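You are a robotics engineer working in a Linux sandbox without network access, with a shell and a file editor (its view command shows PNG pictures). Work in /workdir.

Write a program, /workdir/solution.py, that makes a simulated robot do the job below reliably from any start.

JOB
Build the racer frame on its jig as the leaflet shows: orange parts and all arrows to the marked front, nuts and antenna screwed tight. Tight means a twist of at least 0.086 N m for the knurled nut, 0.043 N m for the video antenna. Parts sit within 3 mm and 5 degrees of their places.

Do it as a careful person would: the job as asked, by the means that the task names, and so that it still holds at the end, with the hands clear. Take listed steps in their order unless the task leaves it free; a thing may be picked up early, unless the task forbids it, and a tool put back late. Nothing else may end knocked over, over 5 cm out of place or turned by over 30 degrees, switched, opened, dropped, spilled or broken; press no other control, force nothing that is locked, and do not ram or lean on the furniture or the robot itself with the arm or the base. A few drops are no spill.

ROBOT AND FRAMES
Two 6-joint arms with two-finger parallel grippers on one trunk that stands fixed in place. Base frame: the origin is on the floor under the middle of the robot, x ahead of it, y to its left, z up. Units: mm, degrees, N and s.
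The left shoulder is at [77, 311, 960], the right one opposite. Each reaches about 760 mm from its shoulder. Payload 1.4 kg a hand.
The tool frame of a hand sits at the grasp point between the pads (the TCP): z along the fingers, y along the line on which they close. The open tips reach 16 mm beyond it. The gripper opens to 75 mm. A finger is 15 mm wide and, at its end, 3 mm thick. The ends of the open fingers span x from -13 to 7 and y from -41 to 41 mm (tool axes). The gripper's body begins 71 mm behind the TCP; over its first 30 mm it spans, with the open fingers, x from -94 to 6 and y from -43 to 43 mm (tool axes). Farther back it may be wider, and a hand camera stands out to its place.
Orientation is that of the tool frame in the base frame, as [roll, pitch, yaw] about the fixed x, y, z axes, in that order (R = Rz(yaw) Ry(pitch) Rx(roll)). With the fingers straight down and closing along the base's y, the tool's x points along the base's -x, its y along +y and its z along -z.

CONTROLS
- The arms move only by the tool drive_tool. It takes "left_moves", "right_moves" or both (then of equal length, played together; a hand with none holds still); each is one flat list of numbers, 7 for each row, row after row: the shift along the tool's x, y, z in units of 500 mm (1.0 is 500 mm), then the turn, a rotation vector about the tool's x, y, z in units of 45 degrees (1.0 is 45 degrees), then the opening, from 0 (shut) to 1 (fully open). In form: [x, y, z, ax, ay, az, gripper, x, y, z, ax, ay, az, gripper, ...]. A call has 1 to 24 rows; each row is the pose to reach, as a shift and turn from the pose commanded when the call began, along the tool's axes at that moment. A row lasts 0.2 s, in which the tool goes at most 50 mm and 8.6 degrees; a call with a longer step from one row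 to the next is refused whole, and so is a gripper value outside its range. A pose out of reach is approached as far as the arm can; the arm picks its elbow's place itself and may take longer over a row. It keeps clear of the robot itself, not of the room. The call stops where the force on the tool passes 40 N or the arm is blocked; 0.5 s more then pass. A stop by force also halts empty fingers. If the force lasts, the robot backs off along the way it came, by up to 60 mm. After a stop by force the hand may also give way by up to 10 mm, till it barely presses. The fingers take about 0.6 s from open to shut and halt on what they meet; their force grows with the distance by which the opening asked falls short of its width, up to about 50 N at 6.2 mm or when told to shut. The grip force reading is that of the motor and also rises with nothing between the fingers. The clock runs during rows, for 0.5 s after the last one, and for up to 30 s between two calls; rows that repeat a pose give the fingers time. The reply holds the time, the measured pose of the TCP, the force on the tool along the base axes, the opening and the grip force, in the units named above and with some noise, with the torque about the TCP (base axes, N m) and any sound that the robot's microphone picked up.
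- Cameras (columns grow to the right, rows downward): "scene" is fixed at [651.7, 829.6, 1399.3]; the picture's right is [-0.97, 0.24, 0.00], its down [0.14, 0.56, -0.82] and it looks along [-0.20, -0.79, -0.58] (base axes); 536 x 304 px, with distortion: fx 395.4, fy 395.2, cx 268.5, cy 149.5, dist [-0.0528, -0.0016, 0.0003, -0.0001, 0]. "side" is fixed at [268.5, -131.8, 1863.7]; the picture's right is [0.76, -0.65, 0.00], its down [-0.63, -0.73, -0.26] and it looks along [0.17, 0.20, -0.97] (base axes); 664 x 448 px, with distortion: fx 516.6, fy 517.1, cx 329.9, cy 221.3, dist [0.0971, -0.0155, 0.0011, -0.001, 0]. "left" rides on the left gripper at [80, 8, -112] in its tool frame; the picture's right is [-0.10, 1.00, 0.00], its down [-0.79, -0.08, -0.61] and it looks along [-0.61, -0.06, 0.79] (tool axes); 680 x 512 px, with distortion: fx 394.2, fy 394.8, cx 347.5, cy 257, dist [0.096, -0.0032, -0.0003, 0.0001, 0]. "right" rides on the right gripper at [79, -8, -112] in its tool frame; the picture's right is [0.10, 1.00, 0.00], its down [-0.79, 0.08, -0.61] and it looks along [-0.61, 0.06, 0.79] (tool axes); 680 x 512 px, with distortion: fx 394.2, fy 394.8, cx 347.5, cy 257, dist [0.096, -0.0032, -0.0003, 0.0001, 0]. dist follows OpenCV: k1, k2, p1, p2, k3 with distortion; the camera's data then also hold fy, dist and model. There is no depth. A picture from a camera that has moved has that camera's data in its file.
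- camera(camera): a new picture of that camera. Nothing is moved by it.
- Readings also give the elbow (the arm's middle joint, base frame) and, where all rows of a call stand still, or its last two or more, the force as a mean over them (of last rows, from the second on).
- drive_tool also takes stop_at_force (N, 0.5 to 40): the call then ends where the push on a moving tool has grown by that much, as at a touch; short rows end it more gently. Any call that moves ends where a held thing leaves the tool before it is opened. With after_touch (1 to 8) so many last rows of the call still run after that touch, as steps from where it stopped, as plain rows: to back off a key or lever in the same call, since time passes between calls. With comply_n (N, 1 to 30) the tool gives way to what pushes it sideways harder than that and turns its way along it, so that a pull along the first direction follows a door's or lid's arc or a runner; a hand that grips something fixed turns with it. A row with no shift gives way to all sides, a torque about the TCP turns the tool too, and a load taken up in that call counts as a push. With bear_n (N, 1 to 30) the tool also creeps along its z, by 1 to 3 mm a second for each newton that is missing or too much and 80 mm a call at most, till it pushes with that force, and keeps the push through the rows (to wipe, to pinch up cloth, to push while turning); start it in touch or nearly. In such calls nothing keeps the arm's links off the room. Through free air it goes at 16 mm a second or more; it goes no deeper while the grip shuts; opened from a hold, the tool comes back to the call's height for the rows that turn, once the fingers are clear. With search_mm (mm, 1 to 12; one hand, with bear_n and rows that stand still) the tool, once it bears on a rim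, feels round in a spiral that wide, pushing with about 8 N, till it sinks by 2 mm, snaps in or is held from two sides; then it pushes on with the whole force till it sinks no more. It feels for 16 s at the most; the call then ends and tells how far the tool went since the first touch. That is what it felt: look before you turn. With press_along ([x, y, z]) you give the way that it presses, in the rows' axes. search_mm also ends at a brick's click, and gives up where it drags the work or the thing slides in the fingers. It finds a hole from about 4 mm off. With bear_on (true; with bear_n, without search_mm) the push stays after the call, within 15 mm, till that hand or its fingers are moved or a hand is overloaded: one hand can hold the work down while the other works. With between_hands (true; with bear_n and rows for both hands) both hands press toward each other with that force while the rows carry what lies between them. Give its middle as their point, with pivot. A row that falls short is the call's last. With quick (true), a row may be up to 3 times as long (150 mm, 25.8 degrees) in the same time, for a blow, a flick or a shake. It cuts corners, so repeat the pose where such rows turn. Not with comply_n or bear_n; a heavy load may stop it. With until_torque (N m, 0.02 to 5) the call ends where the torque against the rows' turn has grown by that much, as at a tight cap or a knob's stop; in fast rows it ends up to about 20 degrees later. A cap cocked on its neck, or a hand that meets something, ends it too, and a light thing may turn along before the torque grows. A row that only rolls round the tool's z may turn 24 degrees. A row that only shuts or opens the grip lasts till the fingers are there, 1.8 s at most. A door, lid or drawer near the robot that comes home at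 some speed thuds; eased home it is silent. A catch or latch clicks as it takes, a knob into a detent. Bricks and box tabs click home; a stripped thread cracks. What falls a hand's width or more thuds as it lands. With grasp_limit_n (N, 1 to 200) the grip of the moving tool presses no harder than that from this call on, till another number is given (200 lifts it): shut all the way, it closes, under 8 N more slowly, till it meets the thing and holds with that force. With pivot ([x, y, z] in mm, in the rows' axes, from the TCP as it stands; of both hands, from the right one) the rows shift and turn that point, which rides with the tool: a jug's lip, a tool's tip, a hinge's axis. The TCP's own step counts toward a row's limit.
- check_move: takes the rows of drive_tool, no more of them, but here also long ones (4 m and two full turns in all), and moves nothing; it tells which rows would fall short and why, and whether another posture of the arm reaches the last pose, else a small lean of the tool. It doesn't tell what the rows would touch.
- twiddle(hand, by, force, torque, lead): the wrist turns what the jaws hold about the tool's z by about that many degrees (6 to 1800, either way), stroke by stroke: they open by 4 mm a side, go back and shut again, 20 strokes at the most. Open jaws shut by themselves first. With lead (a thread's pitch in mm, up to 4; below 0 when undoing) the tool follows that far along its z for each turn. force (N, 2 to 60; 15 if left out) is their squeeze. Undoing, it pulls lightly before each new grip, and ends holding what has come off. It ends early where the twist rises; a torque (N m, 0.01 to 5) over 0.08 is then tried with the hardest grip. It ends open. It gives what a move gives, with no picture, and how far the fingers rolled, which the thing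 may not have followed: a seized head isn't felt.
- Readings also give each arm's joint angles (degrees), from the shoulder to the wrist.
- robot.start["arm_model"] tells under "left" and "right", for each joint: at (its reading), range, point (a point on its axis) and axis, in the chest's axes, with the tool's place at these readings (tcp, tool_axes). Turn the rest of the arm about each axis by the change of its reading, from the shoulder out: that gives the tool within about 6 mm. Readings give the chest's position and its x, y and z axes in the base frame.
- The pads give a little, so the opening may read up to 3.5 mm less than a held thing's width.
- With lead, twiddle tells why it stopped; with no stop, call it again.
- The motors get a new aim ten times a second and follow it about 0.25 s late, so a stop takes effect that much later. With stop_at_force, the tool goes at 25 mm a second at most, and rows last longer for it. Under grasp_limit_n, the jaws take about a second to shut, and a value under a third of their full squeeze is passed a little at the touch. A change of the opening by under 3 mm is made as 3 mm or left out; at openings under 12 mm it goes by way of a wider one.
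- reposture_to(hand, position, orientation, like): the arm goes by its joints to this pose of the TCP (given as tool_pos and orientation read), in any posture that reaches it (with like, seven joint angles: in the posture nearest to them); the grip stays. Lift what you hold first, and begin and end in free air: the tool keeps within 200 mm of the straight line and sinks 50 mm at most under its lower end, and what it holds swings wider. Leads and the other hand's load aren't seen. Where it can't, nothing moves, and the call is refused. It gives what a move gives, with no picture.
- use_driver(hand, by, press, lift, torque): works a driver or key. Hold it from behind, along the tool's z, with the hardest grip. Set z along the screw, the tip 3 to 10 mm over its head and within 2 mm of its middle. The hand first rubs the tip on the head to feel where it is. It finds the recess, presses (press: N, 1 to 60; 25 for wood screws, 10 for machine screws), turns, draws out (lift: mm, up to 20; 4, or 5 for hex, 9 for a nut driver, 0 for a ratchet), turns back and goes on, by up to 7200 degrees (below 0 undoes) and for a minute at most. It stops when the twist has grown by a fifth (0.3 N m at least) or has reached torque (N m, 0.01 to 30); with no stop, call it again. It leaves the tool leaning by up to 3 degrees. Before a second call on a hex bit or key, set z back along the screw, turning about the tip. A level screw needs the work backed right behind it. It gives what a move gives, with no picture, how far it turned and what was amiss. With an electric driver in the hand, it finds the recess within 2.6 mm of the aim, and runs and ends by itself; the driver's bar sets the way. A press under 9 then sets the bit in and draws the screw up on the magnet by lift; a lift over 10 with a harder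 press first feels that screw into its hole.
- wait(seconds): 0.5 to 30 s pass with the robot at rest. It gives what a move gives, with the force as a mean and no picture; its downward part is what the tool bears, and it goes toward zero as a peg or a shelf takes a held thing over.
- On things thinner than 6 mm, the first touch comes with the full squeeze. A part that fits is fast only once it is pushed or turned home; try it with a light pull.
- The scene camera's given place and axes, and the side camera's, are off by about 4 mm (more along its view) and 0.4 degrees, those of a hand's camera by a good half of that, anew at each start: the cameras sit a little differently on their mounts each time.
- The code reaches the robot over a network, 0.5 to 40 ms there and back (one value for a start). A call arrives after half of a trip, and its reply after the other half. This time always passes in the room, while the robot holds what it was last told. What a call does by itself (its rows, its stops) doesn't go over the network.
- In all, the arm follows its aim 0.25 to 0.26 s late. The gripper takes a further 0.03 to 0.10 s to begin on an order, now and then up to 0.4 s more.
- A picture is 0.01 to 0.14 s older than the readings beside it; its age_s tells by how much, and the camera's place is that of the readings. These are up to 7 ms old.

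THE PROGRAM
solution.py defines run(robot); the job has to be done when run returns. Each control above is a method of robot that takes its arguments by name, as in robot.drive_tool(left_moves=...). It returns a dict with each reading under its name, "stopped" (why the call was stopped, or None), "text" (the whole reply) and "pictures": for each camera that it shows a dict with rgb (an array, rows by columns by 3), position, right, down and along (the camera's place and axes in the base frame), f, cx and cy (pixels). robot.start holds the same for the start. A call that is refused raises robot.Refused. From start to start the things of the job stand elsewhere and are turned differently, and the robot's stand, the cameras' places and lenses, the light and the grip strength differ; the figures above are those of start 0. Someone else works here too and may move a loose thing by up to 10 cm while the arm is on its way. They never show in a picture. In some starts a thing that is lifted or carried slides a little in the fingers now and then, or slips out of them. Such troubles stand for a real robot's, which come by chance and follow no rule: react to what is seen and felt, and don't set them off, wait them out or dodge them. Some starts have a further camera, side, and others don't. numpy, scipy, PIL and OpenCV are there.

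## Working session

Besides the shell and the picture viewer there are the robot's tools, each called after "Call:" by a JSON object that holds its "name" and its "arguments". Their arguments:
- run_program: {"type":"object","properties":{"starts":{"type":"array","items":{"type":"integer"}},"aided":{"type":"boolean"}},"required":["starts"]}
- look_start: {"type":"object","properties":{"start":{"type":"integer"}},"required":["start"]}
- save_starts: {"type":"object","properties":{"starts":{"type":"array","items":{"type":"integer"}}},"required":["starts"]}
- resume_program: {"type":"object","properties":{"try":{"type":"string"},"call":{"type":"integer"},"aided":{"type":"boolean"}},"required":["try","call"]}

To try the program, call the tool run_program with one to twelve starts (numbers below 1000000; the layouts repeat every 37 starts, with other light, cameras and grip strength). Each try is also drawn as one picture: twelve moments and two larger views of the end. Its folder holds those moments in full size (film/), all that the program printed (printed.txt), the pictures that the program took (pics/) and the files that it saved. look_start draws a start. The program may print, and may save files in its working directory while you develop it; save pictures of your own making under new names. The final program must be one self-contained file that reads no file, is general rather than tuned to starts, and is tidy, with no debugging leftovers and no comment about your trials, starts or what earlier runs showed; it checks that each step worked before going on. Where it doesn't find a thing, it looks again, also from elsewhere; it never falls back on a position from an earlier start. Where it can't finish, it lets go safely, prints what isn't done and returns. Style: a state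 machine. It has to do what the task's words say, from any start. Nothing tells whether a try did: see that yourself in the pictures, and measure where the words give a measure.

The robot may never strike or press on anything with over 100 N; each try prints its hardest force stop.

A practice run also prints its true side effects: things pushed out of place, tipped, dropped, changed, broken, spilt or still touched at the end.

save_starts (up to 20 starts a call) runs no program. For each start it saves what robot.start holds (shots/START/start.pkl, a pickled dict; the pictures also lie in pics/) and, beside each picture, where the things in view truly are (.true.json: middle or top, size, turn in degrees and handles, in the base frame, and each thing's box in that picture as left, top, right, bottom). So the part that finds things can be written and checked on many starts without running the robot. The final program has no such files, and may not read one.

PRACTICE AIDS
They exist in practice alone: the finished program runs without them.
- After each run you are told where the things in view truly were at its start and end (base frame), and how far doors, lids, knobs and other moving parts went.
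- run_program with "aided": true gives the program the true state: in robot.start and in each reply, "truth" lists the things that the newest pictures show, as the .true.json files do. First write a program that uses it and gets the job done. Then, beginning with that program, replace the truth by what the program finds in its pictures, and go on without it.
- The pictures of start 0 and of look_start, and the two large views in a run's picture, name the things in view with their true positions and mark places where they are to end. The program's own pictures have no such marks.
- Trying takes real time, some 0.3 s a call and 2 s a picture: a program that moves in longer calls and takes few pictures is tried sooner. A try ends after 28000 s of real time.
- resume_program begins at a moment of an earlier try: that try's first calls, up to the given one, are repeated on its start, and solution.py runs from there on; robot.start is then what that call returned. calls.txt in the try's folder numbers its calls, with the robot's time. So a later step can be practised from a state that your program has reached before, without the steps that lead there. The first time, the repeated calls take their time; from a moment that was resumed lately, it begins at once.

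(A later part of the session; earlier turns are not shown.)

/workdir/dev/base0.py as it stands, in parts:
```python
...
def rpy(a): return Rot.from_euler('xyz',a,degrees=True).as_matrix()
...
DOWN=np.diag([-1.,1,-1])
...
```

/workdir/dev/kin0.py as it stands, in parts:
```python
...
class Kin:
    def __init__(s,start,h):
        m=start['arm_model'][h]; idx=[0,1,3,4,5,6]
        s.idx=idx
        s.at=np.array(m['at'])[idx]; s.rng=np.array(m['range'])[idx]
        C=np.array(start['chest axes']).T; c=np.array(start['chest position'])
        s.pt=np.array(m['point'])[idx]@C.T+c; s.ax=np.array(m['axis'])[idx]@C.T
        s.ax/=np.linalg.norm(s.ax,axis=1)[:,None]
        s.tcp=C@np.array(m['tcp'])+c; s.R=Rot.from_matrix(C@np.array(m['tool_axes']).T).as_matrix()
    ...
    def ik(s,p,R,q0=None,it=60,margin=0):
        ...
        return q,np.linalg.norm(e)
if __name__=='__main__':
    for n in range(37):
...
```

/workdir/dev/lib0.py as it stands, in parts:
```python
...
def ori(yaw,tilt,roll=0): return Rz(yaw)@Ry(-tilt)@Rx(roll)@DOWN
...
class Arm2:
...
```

View /workdir/view/m.png

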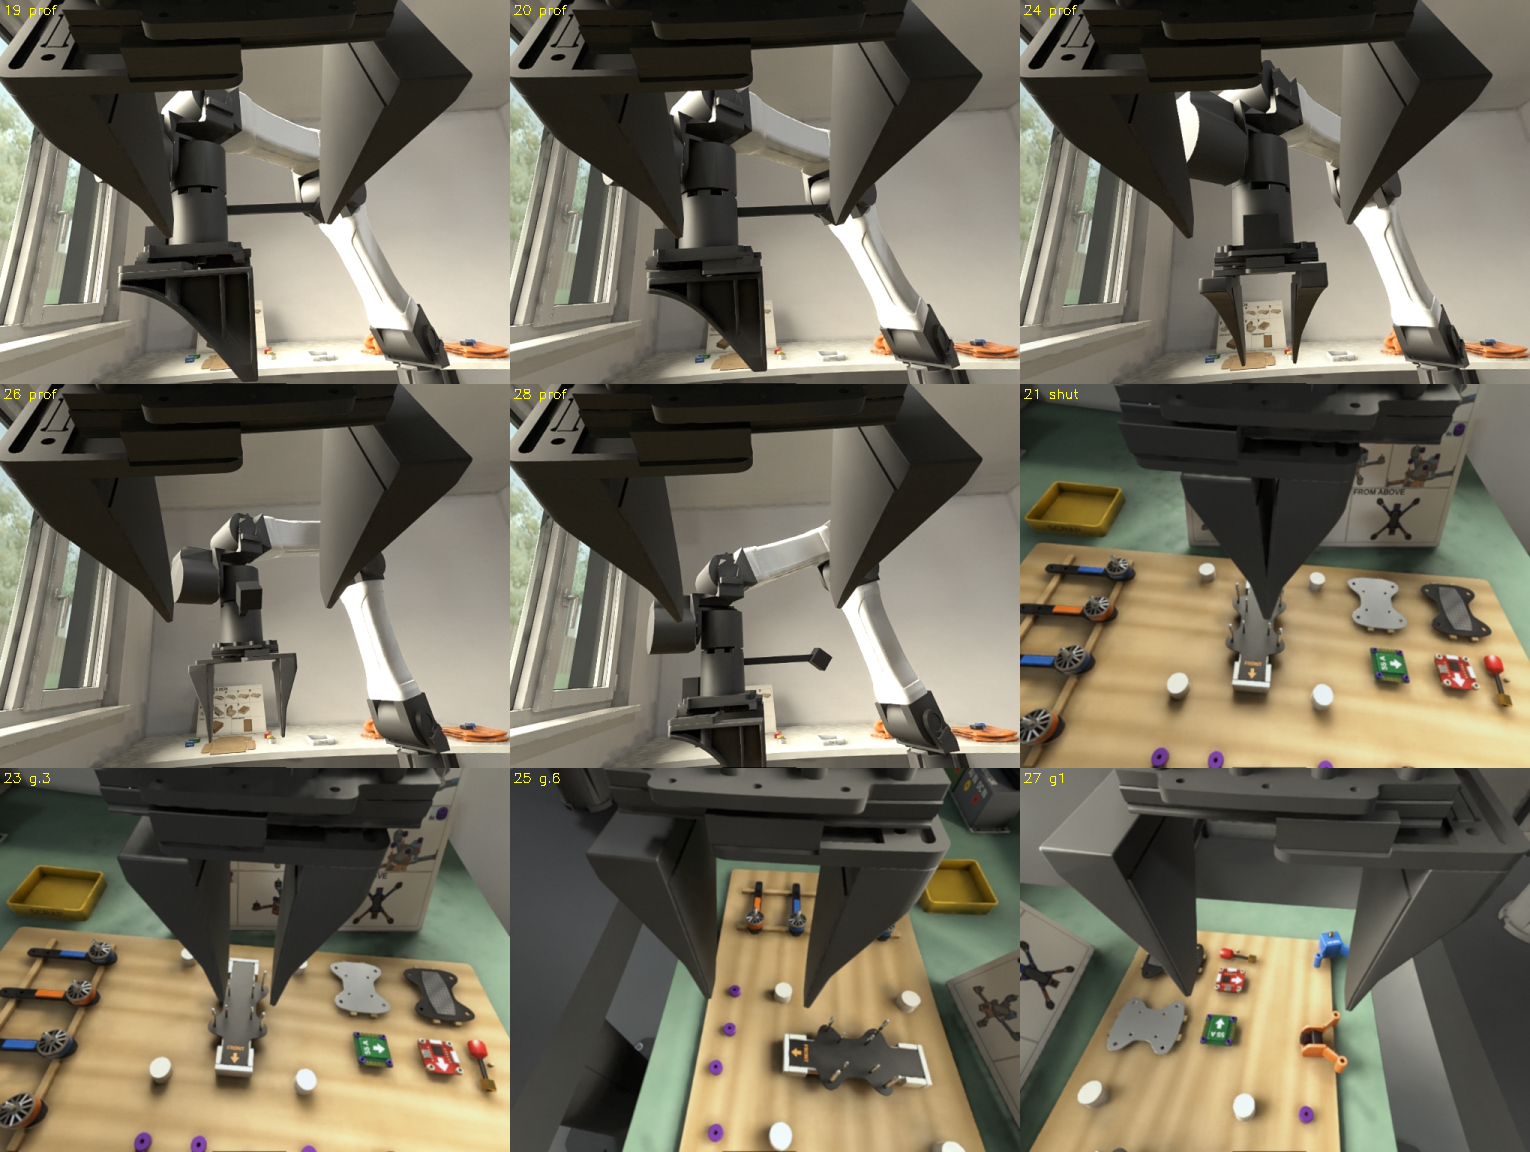

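```bash
cd /workdir; cat > solution.py <<'E'
import sys; sys.path.insert(0,'/workdir/dev')
from lib0 import *
def run(robot):
    t0=time.time()
    f=open('log.txt','w')
    h='right';K=Kin(robot.start,h)
    st={'p':K.tcp.copy(),'R':K.R.copy(),'q':K.at.copy()}
    rec=[]
    def log(r,tag):
        p=np.array(r[h+'_tool_pos']);R=rpy(r[h+'_orientation'])
        qr=np.array(r[h+'_joint angles'])[K.idx]
        qm,_=K.ik(p,R,qr); qc,e=K.ik(st['p'],st['R'],qr)
        rec.append((tag,r['t'],qm,qc,qr,p,R,st['p'],st['R'],r[h+'_force'],r[h+'_torque']))
        print(tag,r['t'],'ep',p-st['p'],'dq',qm-qc,'step',qc-st['q'],'F',r[h+'_force'],r['stopped'] or '',file=f);st['q']=qc
    def go(p,R,tag,v=40,w=7,hold=0,**kw):
        p=np.array(p,float)
        d=st['R'].T@(p-st['p']); rv=Rot.from_matrix(st['R'].T@R).as_rotvec(degrees=True)
        n=int(max(1,np.ceil(np.linalg.norm(d)/v),np.ceil(np.linalg.norm(rv)/w)))
        rows=[]
        for i in list(range(1,n+1))+[n]*hold: rows+=list(d*i/n/500)+list(rv*i/n/45)+[1]
        r=robot.drive_tool(right_moves=[float(x) for x in rows],**kw); st['p'],st['R']=p,R; log(r,tag); return r
    def wait(): log(robot.wait(seconds=0.5),'  wait')
    Lf=Arm2(robot,'left');Lf.go([260,470,980],DOWN)
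    R=ori(20,30);P=np.array([520,-75,860.])
    go(P+[-100,-100,60],R,'far');wait();go(P,R,'far');wait();wait()
    for d in ([0,0,-20],[0,0,20],[10,0,0],[-10,0,0],[0,10,0],[0,-10,0]):
        go(st['p']+d,R,str(d),v=10);wait()
    for d in ([0.5,0,0],[-0.5,0,0],[0,0.5,0],[0,0,-0.5]):
        for i in range(7): go(st['p']+d,R,str(d))
    for x in (560,580,590,600,610):
        go([x,-75,860],R,f'x{x}',v=10);wait()
    go(P,R,'back');wait()
    go(P+[0,0,-20],R,'stop',stop_at_force=10);wait()
    pickle.dump(rec,open('rec.pkl','wb'))
    print(time.time()-t0)
E
```

```text
(no output)
```

Call:
{"name": "run_program", "arguments": {"starts": [2]}}

```text
start 2: the program ran to its end; ended at 54 s after 60 calls; force stops 0; side effects: none; picture: runs/008_start2/film.png
truly, at the start (base frame, mm): orange motor arm middle [462.0, 162.0, 769.0], turned -90.0 degrees; orange motor arm middle [590.0, 162.0, 769.0], turned -90.0 degrees; blue motor arm middle [526.0, 162.0, 769.0], turned -90.0 degrees; blue motor arm middle [654.0, 162.0, 769.0], turned -90.0 degrees; arm clamp middle [643.0, -238.0, 750.0], turned -90.0 degrees; speed controller middle [553.0, -238.0, 752.0], turned 0.0 degrees; flight controller middle [553.0, -314.0, 752.0], turned -90.0 degrees; camera cage middle [394.0, -241.0, 751.0], turned -152.0 degrees; tail mount middle [380.0, -330.0, 749.0], turned -115.0 degrees; top plate middle [643.0, -342.0, 751.0], turned -90.0 degrees; knurled nut middle [443.0, 6.0, 746.0], turned -90.0 degrees; knurled nut middle [438.0, -33.0, 746.0], turned 6.0 degrees; knurled nut middle [443.0, -102.0, 746.0], turned -90.0 degrees; knurled nut middle [426.0, -170.0, 746.0], turned -123.0 degrees; video antenna middle [553.0, -375.0, 768.0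], turned -90.0 degrees; frame building board middle [558.0, -75.0, 745.0], turned -90.0 degrees
truly, at the end (base frame, mm): orange motor arm middle [462.0, 162.0, 769.0], turned -90.0 degrees; orange motor arm middle [590.0, 162.0, 769.0], turned -90.0 degrees; blue motor arm middle [526.0, 162.0, 769.0], turned -90.0 degrees; blue motor arm middle [654.0, 162.0, 769.0], turned -90.0 degrees; arm clamp middle [643.0, -238.0, 750.0], turned -90.0 degrees; speed controller middle [553.0, -238.0, 752.0], turned 0.0 degrees; flight controller middle [553.0, -314.0, 752.0], turned -90.0 degrees; camera cage middle [394.0, -241.0, 751.0], turned -152.0 degrees; tail mount middle [380.0, -330.0, 749.0], turned -115.0 degrees; top plate middle [643.0, -342.0, 751.0], turned -90.0 degrees; knurled nut middle [443.0, 6.0, 746.0], turned -90.0 degrees; knurled nut middle [438.0, -33.0, 746.0], turned 6.0 degrees; knurled nut middle [443.0, -102.0, 746.0], turned -90.0 degrees; knurled nut middle [426.0, -170.0, 746.0], turned -123.0 degrees; video antenna middle [553.0, -375.0, 768.0], turned -90.0 degrees; bottom plate middle [588.0, -75.0, 781.0], turned -90.0 degrees
74.6841311454773
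```

```bash
cd /workdir; cat runs/008_start2/log.txt | tr -s ' '
```

```text
far 4.5 ep [-0.4 0.1 0.6] dq [ 0.15 -0.19 0.11 -0.02 0.32 0.22] step [ 5.91 -1.16 16.32 -45.14 -0.28 -14.05] F [-1.2, -0.2, 0.0] 
 wait 5.5 ep [-0.4 0.1 0.7] dq [ 0.11 -0.19 0.09 0. 0.26 0.27] step [0. 0. 0. 0. 0. 0.] F [0.5, -0.2, 0.6] 
far 6.8 ep [ 0.4 0.9 -1.5] dq [ 0.01 0.1 0.26 -0.58 -0.17 -0. ] step [ 7.61 31.71 -31.38 -0.16 3.8 6.6 ] F [-2.8, -1.2, -0.7] 
 wait 7.8 ep [ 0.5 1. -1.2] dq [ 0.02 0.11 0.18 -0.5 -0.17 0. ] step [-0. -0. 0. -0. -0. -0.] F [-1.4, -0.5, 0.0] 
 wait 8.9 ep [ 0.5 1. -1.2] dq [ 0.02 0.11 0.17 -0.5 -0.17 0. ] step [-0. -0. 0. -0. 0. 0.] F [-0.3, -1.1, 0.6] 
[0, 0, -20] 9.8 ep [1.1 1.1 2. ] dq [-0. -0.01 -0.4 0.18 -0.18 -0.01] step [ 0. 1.5 2.22 -3.72 0. 0. ] F [-0.5, -1.1, 0.3] 
 wait 10.8 ep [1. 1.2 2.1] dq [ 0.01 -0.03 -0.39 0.2 -0.17 -0. ] step [0. 0. 0. 0. 0. 0.] F [-0.5, -0.2, 0.0] 
[0, 0, 20] 11.7 ep [-1.6 -0.1 -6.3] dq [ 0.01 0.67 0.13 -0.11 -0.16 0.05] step [-0. -1.5 -2.21 3.72 0. 0. ] F [-0.3, -1.4, -0.1] 
 wait 12.7 ep [-1.6 0. -6.3] dq [ 0.01 0.67 0.12 -0.11 -0.21 -0.04] step [0. 0. 0. 0. 0. 0.] F [0.3, 0.2, -0.1] 
[10, 0, 0] 13.4 ep [0.7 2.6 4.1] dq [ 0.21 -0.36 -0.14 -0.1 0.01 0.23] step [-0.54 2.05 -3.51 1.43 -0.27 -0.47] F [-1.9, 0.0, -0.1] 
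 wait 14.5 ep [0.7 2.6 4.3] dq [ 0.21 -0.37 -0.17 -0.07 0.01 0.23] step [0. 0. 0. 0. 0. 0.] F [-1.6, 0.2, 0.2] 
[-10, 0, 0] 15.2 ep [-1.5 -1. -5.8] dq [-0.06 0.73 -0.16 0.32 -0.12 -0.01] step [ 0.54 -2.05 3.51 -1.43 0.27 0.47] F [2.0, 0.6, -0.2] 
 wait 16.2 ep [-1.6 -1.1 -6.1] dq [-0.07 0.72 -0.08 0.25 -0.12 -0.01] step [-0. -0. 0. -0. -0. -0.] F [1.8, -0.4, -1.0] 
[0, 10, 0] 16.9 ep [0.1 0.1 1.5] dq [-0.06 -0.17 -0.02 0.07 -0.22 -0.06] step [ 1.09 1.06 -1.81 0.81 0.54 0.94] F [-1.1, -1.5, -0.1] 
 wait 17.9 ep [0.2 0.2 1.7] dq [-0.05 -0.24 0.07 -0.06 -0.2 -0.06] step [0. 0. 0. 0. 0. 0.] F [-0.3, -0.8, -0.4] 
[0, -10, 0] 18.7 ep [-2.5 0.8 -4.5] dq [0.2 0.46 0.06 0.19 0.02 0.21] step [-1.08 -1.06 1.81 -0.81 -0.54 -0.94] F [1.3, 0.6, 0.3] 
 wait 19.7 ep [-2.5 0.8 -4.8] dq [ 0.23 0.57 -0.1 0.35 0.13 0.25] step [-0. -0. 0. -0. 0. -0.] F [-0.3, 1.1, 0.5] 
[0.5, 0, 0] 20.4 ep [-3. 0.8 -4.8] dq [0.22 0.46 0.09 0.26 0.02 0.24] step [-0.03 0.1 -0.17 0.07 -0.01 -0.02] F [0.2, -0.1, 0.7] 
[0.5, 0, 0] 21.1 ep [-2.6 -0.2 -4.8] dq [0.1 0.44 0.12 0.24 0.01 0.22] step [-0.03 0.1 -0.17 0.07 -0.01 -0.02] F [-2.3, -0.4, -0.9] 
[0.5, 0, 0] 21.8 ep [-2.5 -0.7 -4.1] dq [0.08 0.29 0.25 0.18 0.11 0.19] step [-0.03 0.1 -0.17 0.07 -0.01 -0.02] F [-0.3, 0.7, -0.7] 
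[0.5, 0, 0] 22.6 ep [-3. -0.6 -4. ] dq [0.11 0.19 0.39 0.14 0.13 0.23] step [-0.03 0.1 -0.17 0.07 -0.01 -0.02] F [-0.4, 1.2, 0.3] 
[0.5, 0, 0] 23.3 ep [-2. -0.1 -2.6] dq [ 0.09 0.09 0.33 -0.01 0.05 0.19] step [-0.03 0.1 -0.17 0.07 -0.01 -0.02] F [-0.5, 0.4, -0.7] 
[0.5, 0, 0] 24.0 ep [-1.5 0.6 -0.5] dq [ 0.15 -0.04 0.12 0.13 0.1 0.23] step [-0.03 0.1 -0.18 0.07 -0.01 -0.02] F [-1.2, 0.1, -0.4] 
[0.5, 0, 0] 24.7 ep [-0.6 1.1 0.8] dq [ 0.16 -0.06 -0.09 0.16 0.13 0.23] step [-0.03 0.1 -0.17 0.07 -0.01 -0.02] F [-0.8, 0.5, 0.3] 
[-0.5, 0, 0] 25.4 ep [-0.2 1. 0.6] dq [ 0.13 0.03 -0.19 0.17 0.11 0.2 ] step [ 0.03 -0.1 0.17 -0.07 0.01 0.02] F [0.1, 0.7, -1.0] 
[-0.5, 0, 0] 26.2 ep [0.3 1. 0.5] dq [ 0.1 0.13 -0.35 0.22 0.1 0.18] step [ 0.03 -0.1 0.17 -0.07 0.01 0.02] F [0.7, -0.6, -0.1] 
[-0.5, 0, 0] 26.9 ep [0.8 0.9 0.4] dq [ 0.06 0.23 -0.49 0.27 0.08 0.14] step [ 0.03 -0.1 0.17 -0.07 0.01 0.02] F [-0.4, 0.9, 0.0] 
[-0.5, 0, 0] 27.6 ep [-0.3 0.2 -1.5] dq [ 0.04 0.23 -0.1 0.08 0.05 0.13] step [ 0.03 -0.1 0.17 -0.07 0.01 0.02] F [0.5, 0.3, -1.2] 
[-0.5, 0, 0] 28.3 ep [ 0.2 0.2 -1.5] dq [ 0.01 0.33 -0.27 0.15 0.04 0.11] step [ 0.03 -0.1 0.17 -0.07 0.01 0.02] F [0.8, 0.5, 0.4] 
[-0.5, 0, 0] 29.1 ep [-1. -0.3 -3.1] dq [0.01 0.31 0.08 0.02 0.02 0.12] step [ 0.03 -0.1 0.17 -0.07 0.01 0.02] F [0.4, 0.5, -0.2] 
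[-0.5, 0, 0] 29.8 ep [-0.9 0.9 -2.7] dq [ 0.17 0.43 -0.23 0.21 0.14 0.17] step [ 0.03 -0.1 0.17 -0.07 0.01 0.02] F [1.1, 0.9, 0.6] 
[0, 0.5, 0] 30.5 ep [-0.8 0.3 -2.6] dq [ 0.1 0.38 -0.17 0.2 0.1 0.11] step [ 0.05 0.05 -0.09 0.04 0.03 0.05] F [-0.3, 0.0, 1.2] 
[0, 0.5, 0] 31.2 ep [-0.8 -0.2 -2.5] dq [ 0.01 0.31 -0.07 0.16 -0.04 0.03] step [ 0.05 0.05 -0.09 0.04 0.03 0.05] F [0.7, 0.0, -0.1] 
[0, 0.5, 0] 32.0 ep [-0.9 -0.4 -2.6] dq [-0.01 0.2 0.18 -0.08 -0.03 0.01] step [ 0.05 0.05 -0.09 0.04 0.03 0.05] F [-0.1, 0.3, -0.1] 
[0, 0.5, 0] 32.7 ep [-0.9 -0.9 -2.5] dq [-0.06 0.14 0.25 -0.1 -0.06 -0.04] step [ 0.05 0.05 -0.09 0.04 0.03 0.05] F [0.6, -1.0, -0.5] 
[0, 0.5, 0] 33.4 ep [-0.9 -1. -1.7] dq [-0.08 0.07 0.18 0.04 -0.12 -0.14] step [ 0.05 0.05 -0.09 0.04 0.03 0.05] F [2.1, 0.3, -0.2] 
[0, 0.5, 0] 34.1 ep [-0.8 -2.2 -2.2] dq [-0.2 0.09 0.24 0.07 -0.09 -0.07] step [ 0.05 0.05 -0.09 0.04 0.03 0.05] F [-4.2, -1.4, 0.2] 
[0, 0.5, 0] 34.9 ep [-1.1 -1.7 -2. ] dq [-0.14 -0.02 0.4 -0.1 -0.1 -0.1 ] step [ 0.05 0.05 -0.09 0.04 0.03 0.05] F [-0.8, -0.5, -0.5] 
[0, 0, -0.5] 35.6 ep [-1.1 -1.6 -1.8] dq [-0.15 -0.03 0.38 -0.06 -0.16 -0.03] step [ 0. 0.03 0.06 -0.09 0. 0. ] F [-1.2, -0.6, 0.7] 
[0, 0, -0.5] 36.3 ep [-1.1 -1. -1.1] dq [-0.06 -0.01 0.17 0.13 -0.06 -0.04] step [-0. 0.03 0.06 -0.09 0. -0. ] F [0.5, -0.2, 0.5] 
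[0, 0, -0.5] 37.0 ep [-0.8 -0.8 -0.5] dq [-0.09 -0.06 0.15 0.09 -0.16 -0.06] step [-0. 0.03 0.06 -0.09 0. -0. ] F [0.2, -0.1, 1.0] 
[0, 0, -0.5] 37.7 ep [-0.8 -0.8 0.1] dq [-0.09 -0.1 0.08 0.2 -0.16 -0.06] step [ 0. 0.03 0.06 -0.09 0. 0. ] F [-0.1, 0.5, -0.2] 
[0, 0, -0.5] 38.5 ep [-0.6 -0.7 0.7] dq [-0.09 -0.09 -0.08 0.35 -0.16 -0.06] step [-0. 0.03 0.06 -0.09 0. -0. ] F [-0.5, -0.2, 1.2] 
[0, 0, -0.5] 39.2 ep [-0.6 -0.7 1.3] dq [-0.09 -0.13 -0.15 0.46 -0.16 -0.06] step [ 0. 0.03 0.06 -0.09 0. 0. ] F [-0.8, -0.4, 0.0] 
[0, 0, -0.5] 39.9 ep [0.1 0.1 2.1] dq [-0.03 -0.2 -0.11 0.21 -0.1 -0.03] step [-0. 0.03 0.06 -0.09 0. -0. ] F [0.2, 0.5, 0.6] 
x560 41.4 ep [0.4 1.8 1.5] dq [ 0.18 0.03 -0.34 0.12 0.16 0.23] step [ -2.43 8.24 -15.27 6.92 -1.21 -2.1 ] F [-1.7, -0.4, 0.3] 
 wait 42.5 ep [0.5 1.9 1.7] dq [ 0.19 -0.04 -0.22 -0.03 0.17 0.24] step [-0. 0. -0. -0. 0. -0.] F [-1.8, -0.4, 0.0] 
x580 43.4 ep [0.7 0.1 1.6] dq [ 0. -0.07 -0.16 0.04 0.11 0.17] step [-0.92 5.39 -9.83 4.41 -0.46 -0.79] F [-2.8, -1.0, -0.2] 
 wait 44.4 ep [0.8 0.2 1.9] dq [ 0.01 -0.17 -0.03 -0.1 0.12 0.17] step [0. 0. 0. 0. 0. 0.] F [-1.8, -0.7, 0.3] 
x590 45.1 ep [0.8 0.7 1.4] dq [ 0.05 0.06 -0.37 0.11 0.08 0.12] step [-0.43 3.17 -5.91 2.73 -0.22 -0.38] F [-2.9, -0.2, 0.2] 
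 wait 46.1 ep [0.8 0.8 1.7] dq [ 0.06 -0.07 -0.15 -0.07 0.1 0.13] step [0. 0. 0. 0. 0. 0.] F [-1.6, 0.1, 0.0] 
x600 46.8 ep [1. 1.3 2.5] dq [ 0.1 -0.06 -0.31 -0.02 0.12 0.16] step [-0.42 3.74 -7.09 3.35 -0.21 -0.36] F [2.2, 1.6, 0.1] 
 wait 47.8 ep [0.9 1.4 2.3] dq [ 0.11 0.09 -0.6 0.21 0.12 0.18] step [ 0. 0. -0. 0. -0. 0.] F [-1.6, -1.0, -0.3] 
x610 48.6 ep [1.1 0.3 2.1] dq [ 0.01 0.06 -0.5 0.14 0.11 0.17] step [-0.41 4.94 -9.56 4.62 -0.2 -0.35] F [-4.3, -1.8, -0.7] 
 wait 49.6 ep [1.2 0.4 2.6] dq [ 0.01 -0.09 -0.28 -0.02 0.12 0.17] step [-0. -0. 0.01 -0. -0. -0. ] F [-1.8, -0.5, -0.3] 
back 50.7 ep [-1.1 0.4 -1. ] dq [ 0.04 0.2 -0.23 0.42 -0.17 -0.03] step [ 4.22 -26.08 47.87 -21.64 2.1 3.66] F [2.5, 0.8, -0.1] 
 wait 51.7 ep [-1.2 0. -2.1] dq [-0.03 0.28 -0.15 0.33 -0.31 -0.09] step [ 0. -0. 0. -0. -0. 0.] F [0.5, 0.8, -0.6] 
stop 53.0 ep [-0.6 1. 4. ] dq [ 0.04 -0.44 -0.17 0.48 -0.27 0.03] step [ 0. 1.49 2.23 -3.73 0. -0. ] F [-1.3, -0.6, 0.4] 
 wait 54.0 ep [-0.6 1.1 4.2] dq [ 0.06 -0.52 -0.04 0.33 -0.25 0.04] step [0. 0. 0. 0. 0. 0.] F [-0.7, 0.7, -0.5] 
```

```bash
cd /workdir; cat > dev/rect0.py <<'E'
import json,pickle,glob
from base0 import *
def origin(s):
    for f in glob.glob(f'/workdir/shots/{s}/pics/*.true.json'):
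        for t in json.load(open(f))['things']:
            if t['name']=='arm clamp': return np.array([t['centre'][0]-55,t['centre'][1]+163,0.])
def proj(pic,P):
    C=(P-pic['position'])@np.array([pic['right'],pic['down'],pic['along']]).T
    x=C[...,0]/C[...,2];y=C[...,1]/C[...,2];r=x*x+y*y;k=pic['dist'];d=1+k[0]*r+k[1]*r*r
    return np.stack([pic['f']*(x*d+2*k[2]*x*y+k[3]*(r+2*x*x))+pic['cx'],pic['fy']*(y*d+k[2]*(r+2*y*y)+2*k[3]*x*y)+pic['cy']],-1)
if __name__=='__main__':
    xs=np.arange(280,-260,-0.6);ys=np.arange(400,-440,-0.6)
    Y,X=np.meshgrid(ys,xs);ims=[]
    for s in range(37):
        st=pickle.load(open(f'shots/{s}/start.pkl','rb'));o=origin(s);pic=st['pictures']['side']
        uv=proj(pic,np.stack([X,Y,X*0+752],-1)+o).astype(np.float32)
        ims.append(cv2.remap(pic['rgb'],uv[...,0],uv[...,1],cv2.INTER_CUBIC))
    ref=np.median(ims,0).astype(np.uint8)
    for it in range(2):
      out=[]
      for im in ims:
        a=cv2.cvtColor(ref,cv2.COLOR_RGB2GRAY)[280:720,100:1200].astype(np.float32);b=cv2.cvtColor(im,cv2.COLOR_RGB2GRAY)[280:720,100:1200].astype(np.float32)
        d,_=cv2.phaseCorrelate(cv2.GaussianBlur(a,(0,0),2),cv2.GaussianBlur(b,(0,0),2),cv2.createHanningWindow(a.shape[::-1],cv2.CV_32F))
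        out.append(cv2.warpAffine(im,np.float32([[1,0,-d[0]],[0,1,-d[1]]]),im.shape[1::-1]))
      ref=np.median(out,0).astype(np.uint8)
    im=ref[...,::-1].copy()
    for v in range(-400,401,50):
        i=int((400-v)/0.6);cv2.line(im,(i,0),(i,im.shape[0]),(255,255,0),1) if v%100==0 else 0;cv2.putText(im,str(v),(i,12),0,.4,(0,255,255))
        j=int((280-v)/0.6);cv2.line(im,(0,j),(im.shape[1],j),(255,255,0),1) if v%100==0 else 0;cv2.putText(im,str(v),(0,j),0,.4,(0,255,255))
    cv2.imwrite('view/m.png',(im*0.3+ref[...,::-1]*0.7).astype(np.uint8))
E
python3 dev/rect0.py
```

```text
(no output)
```

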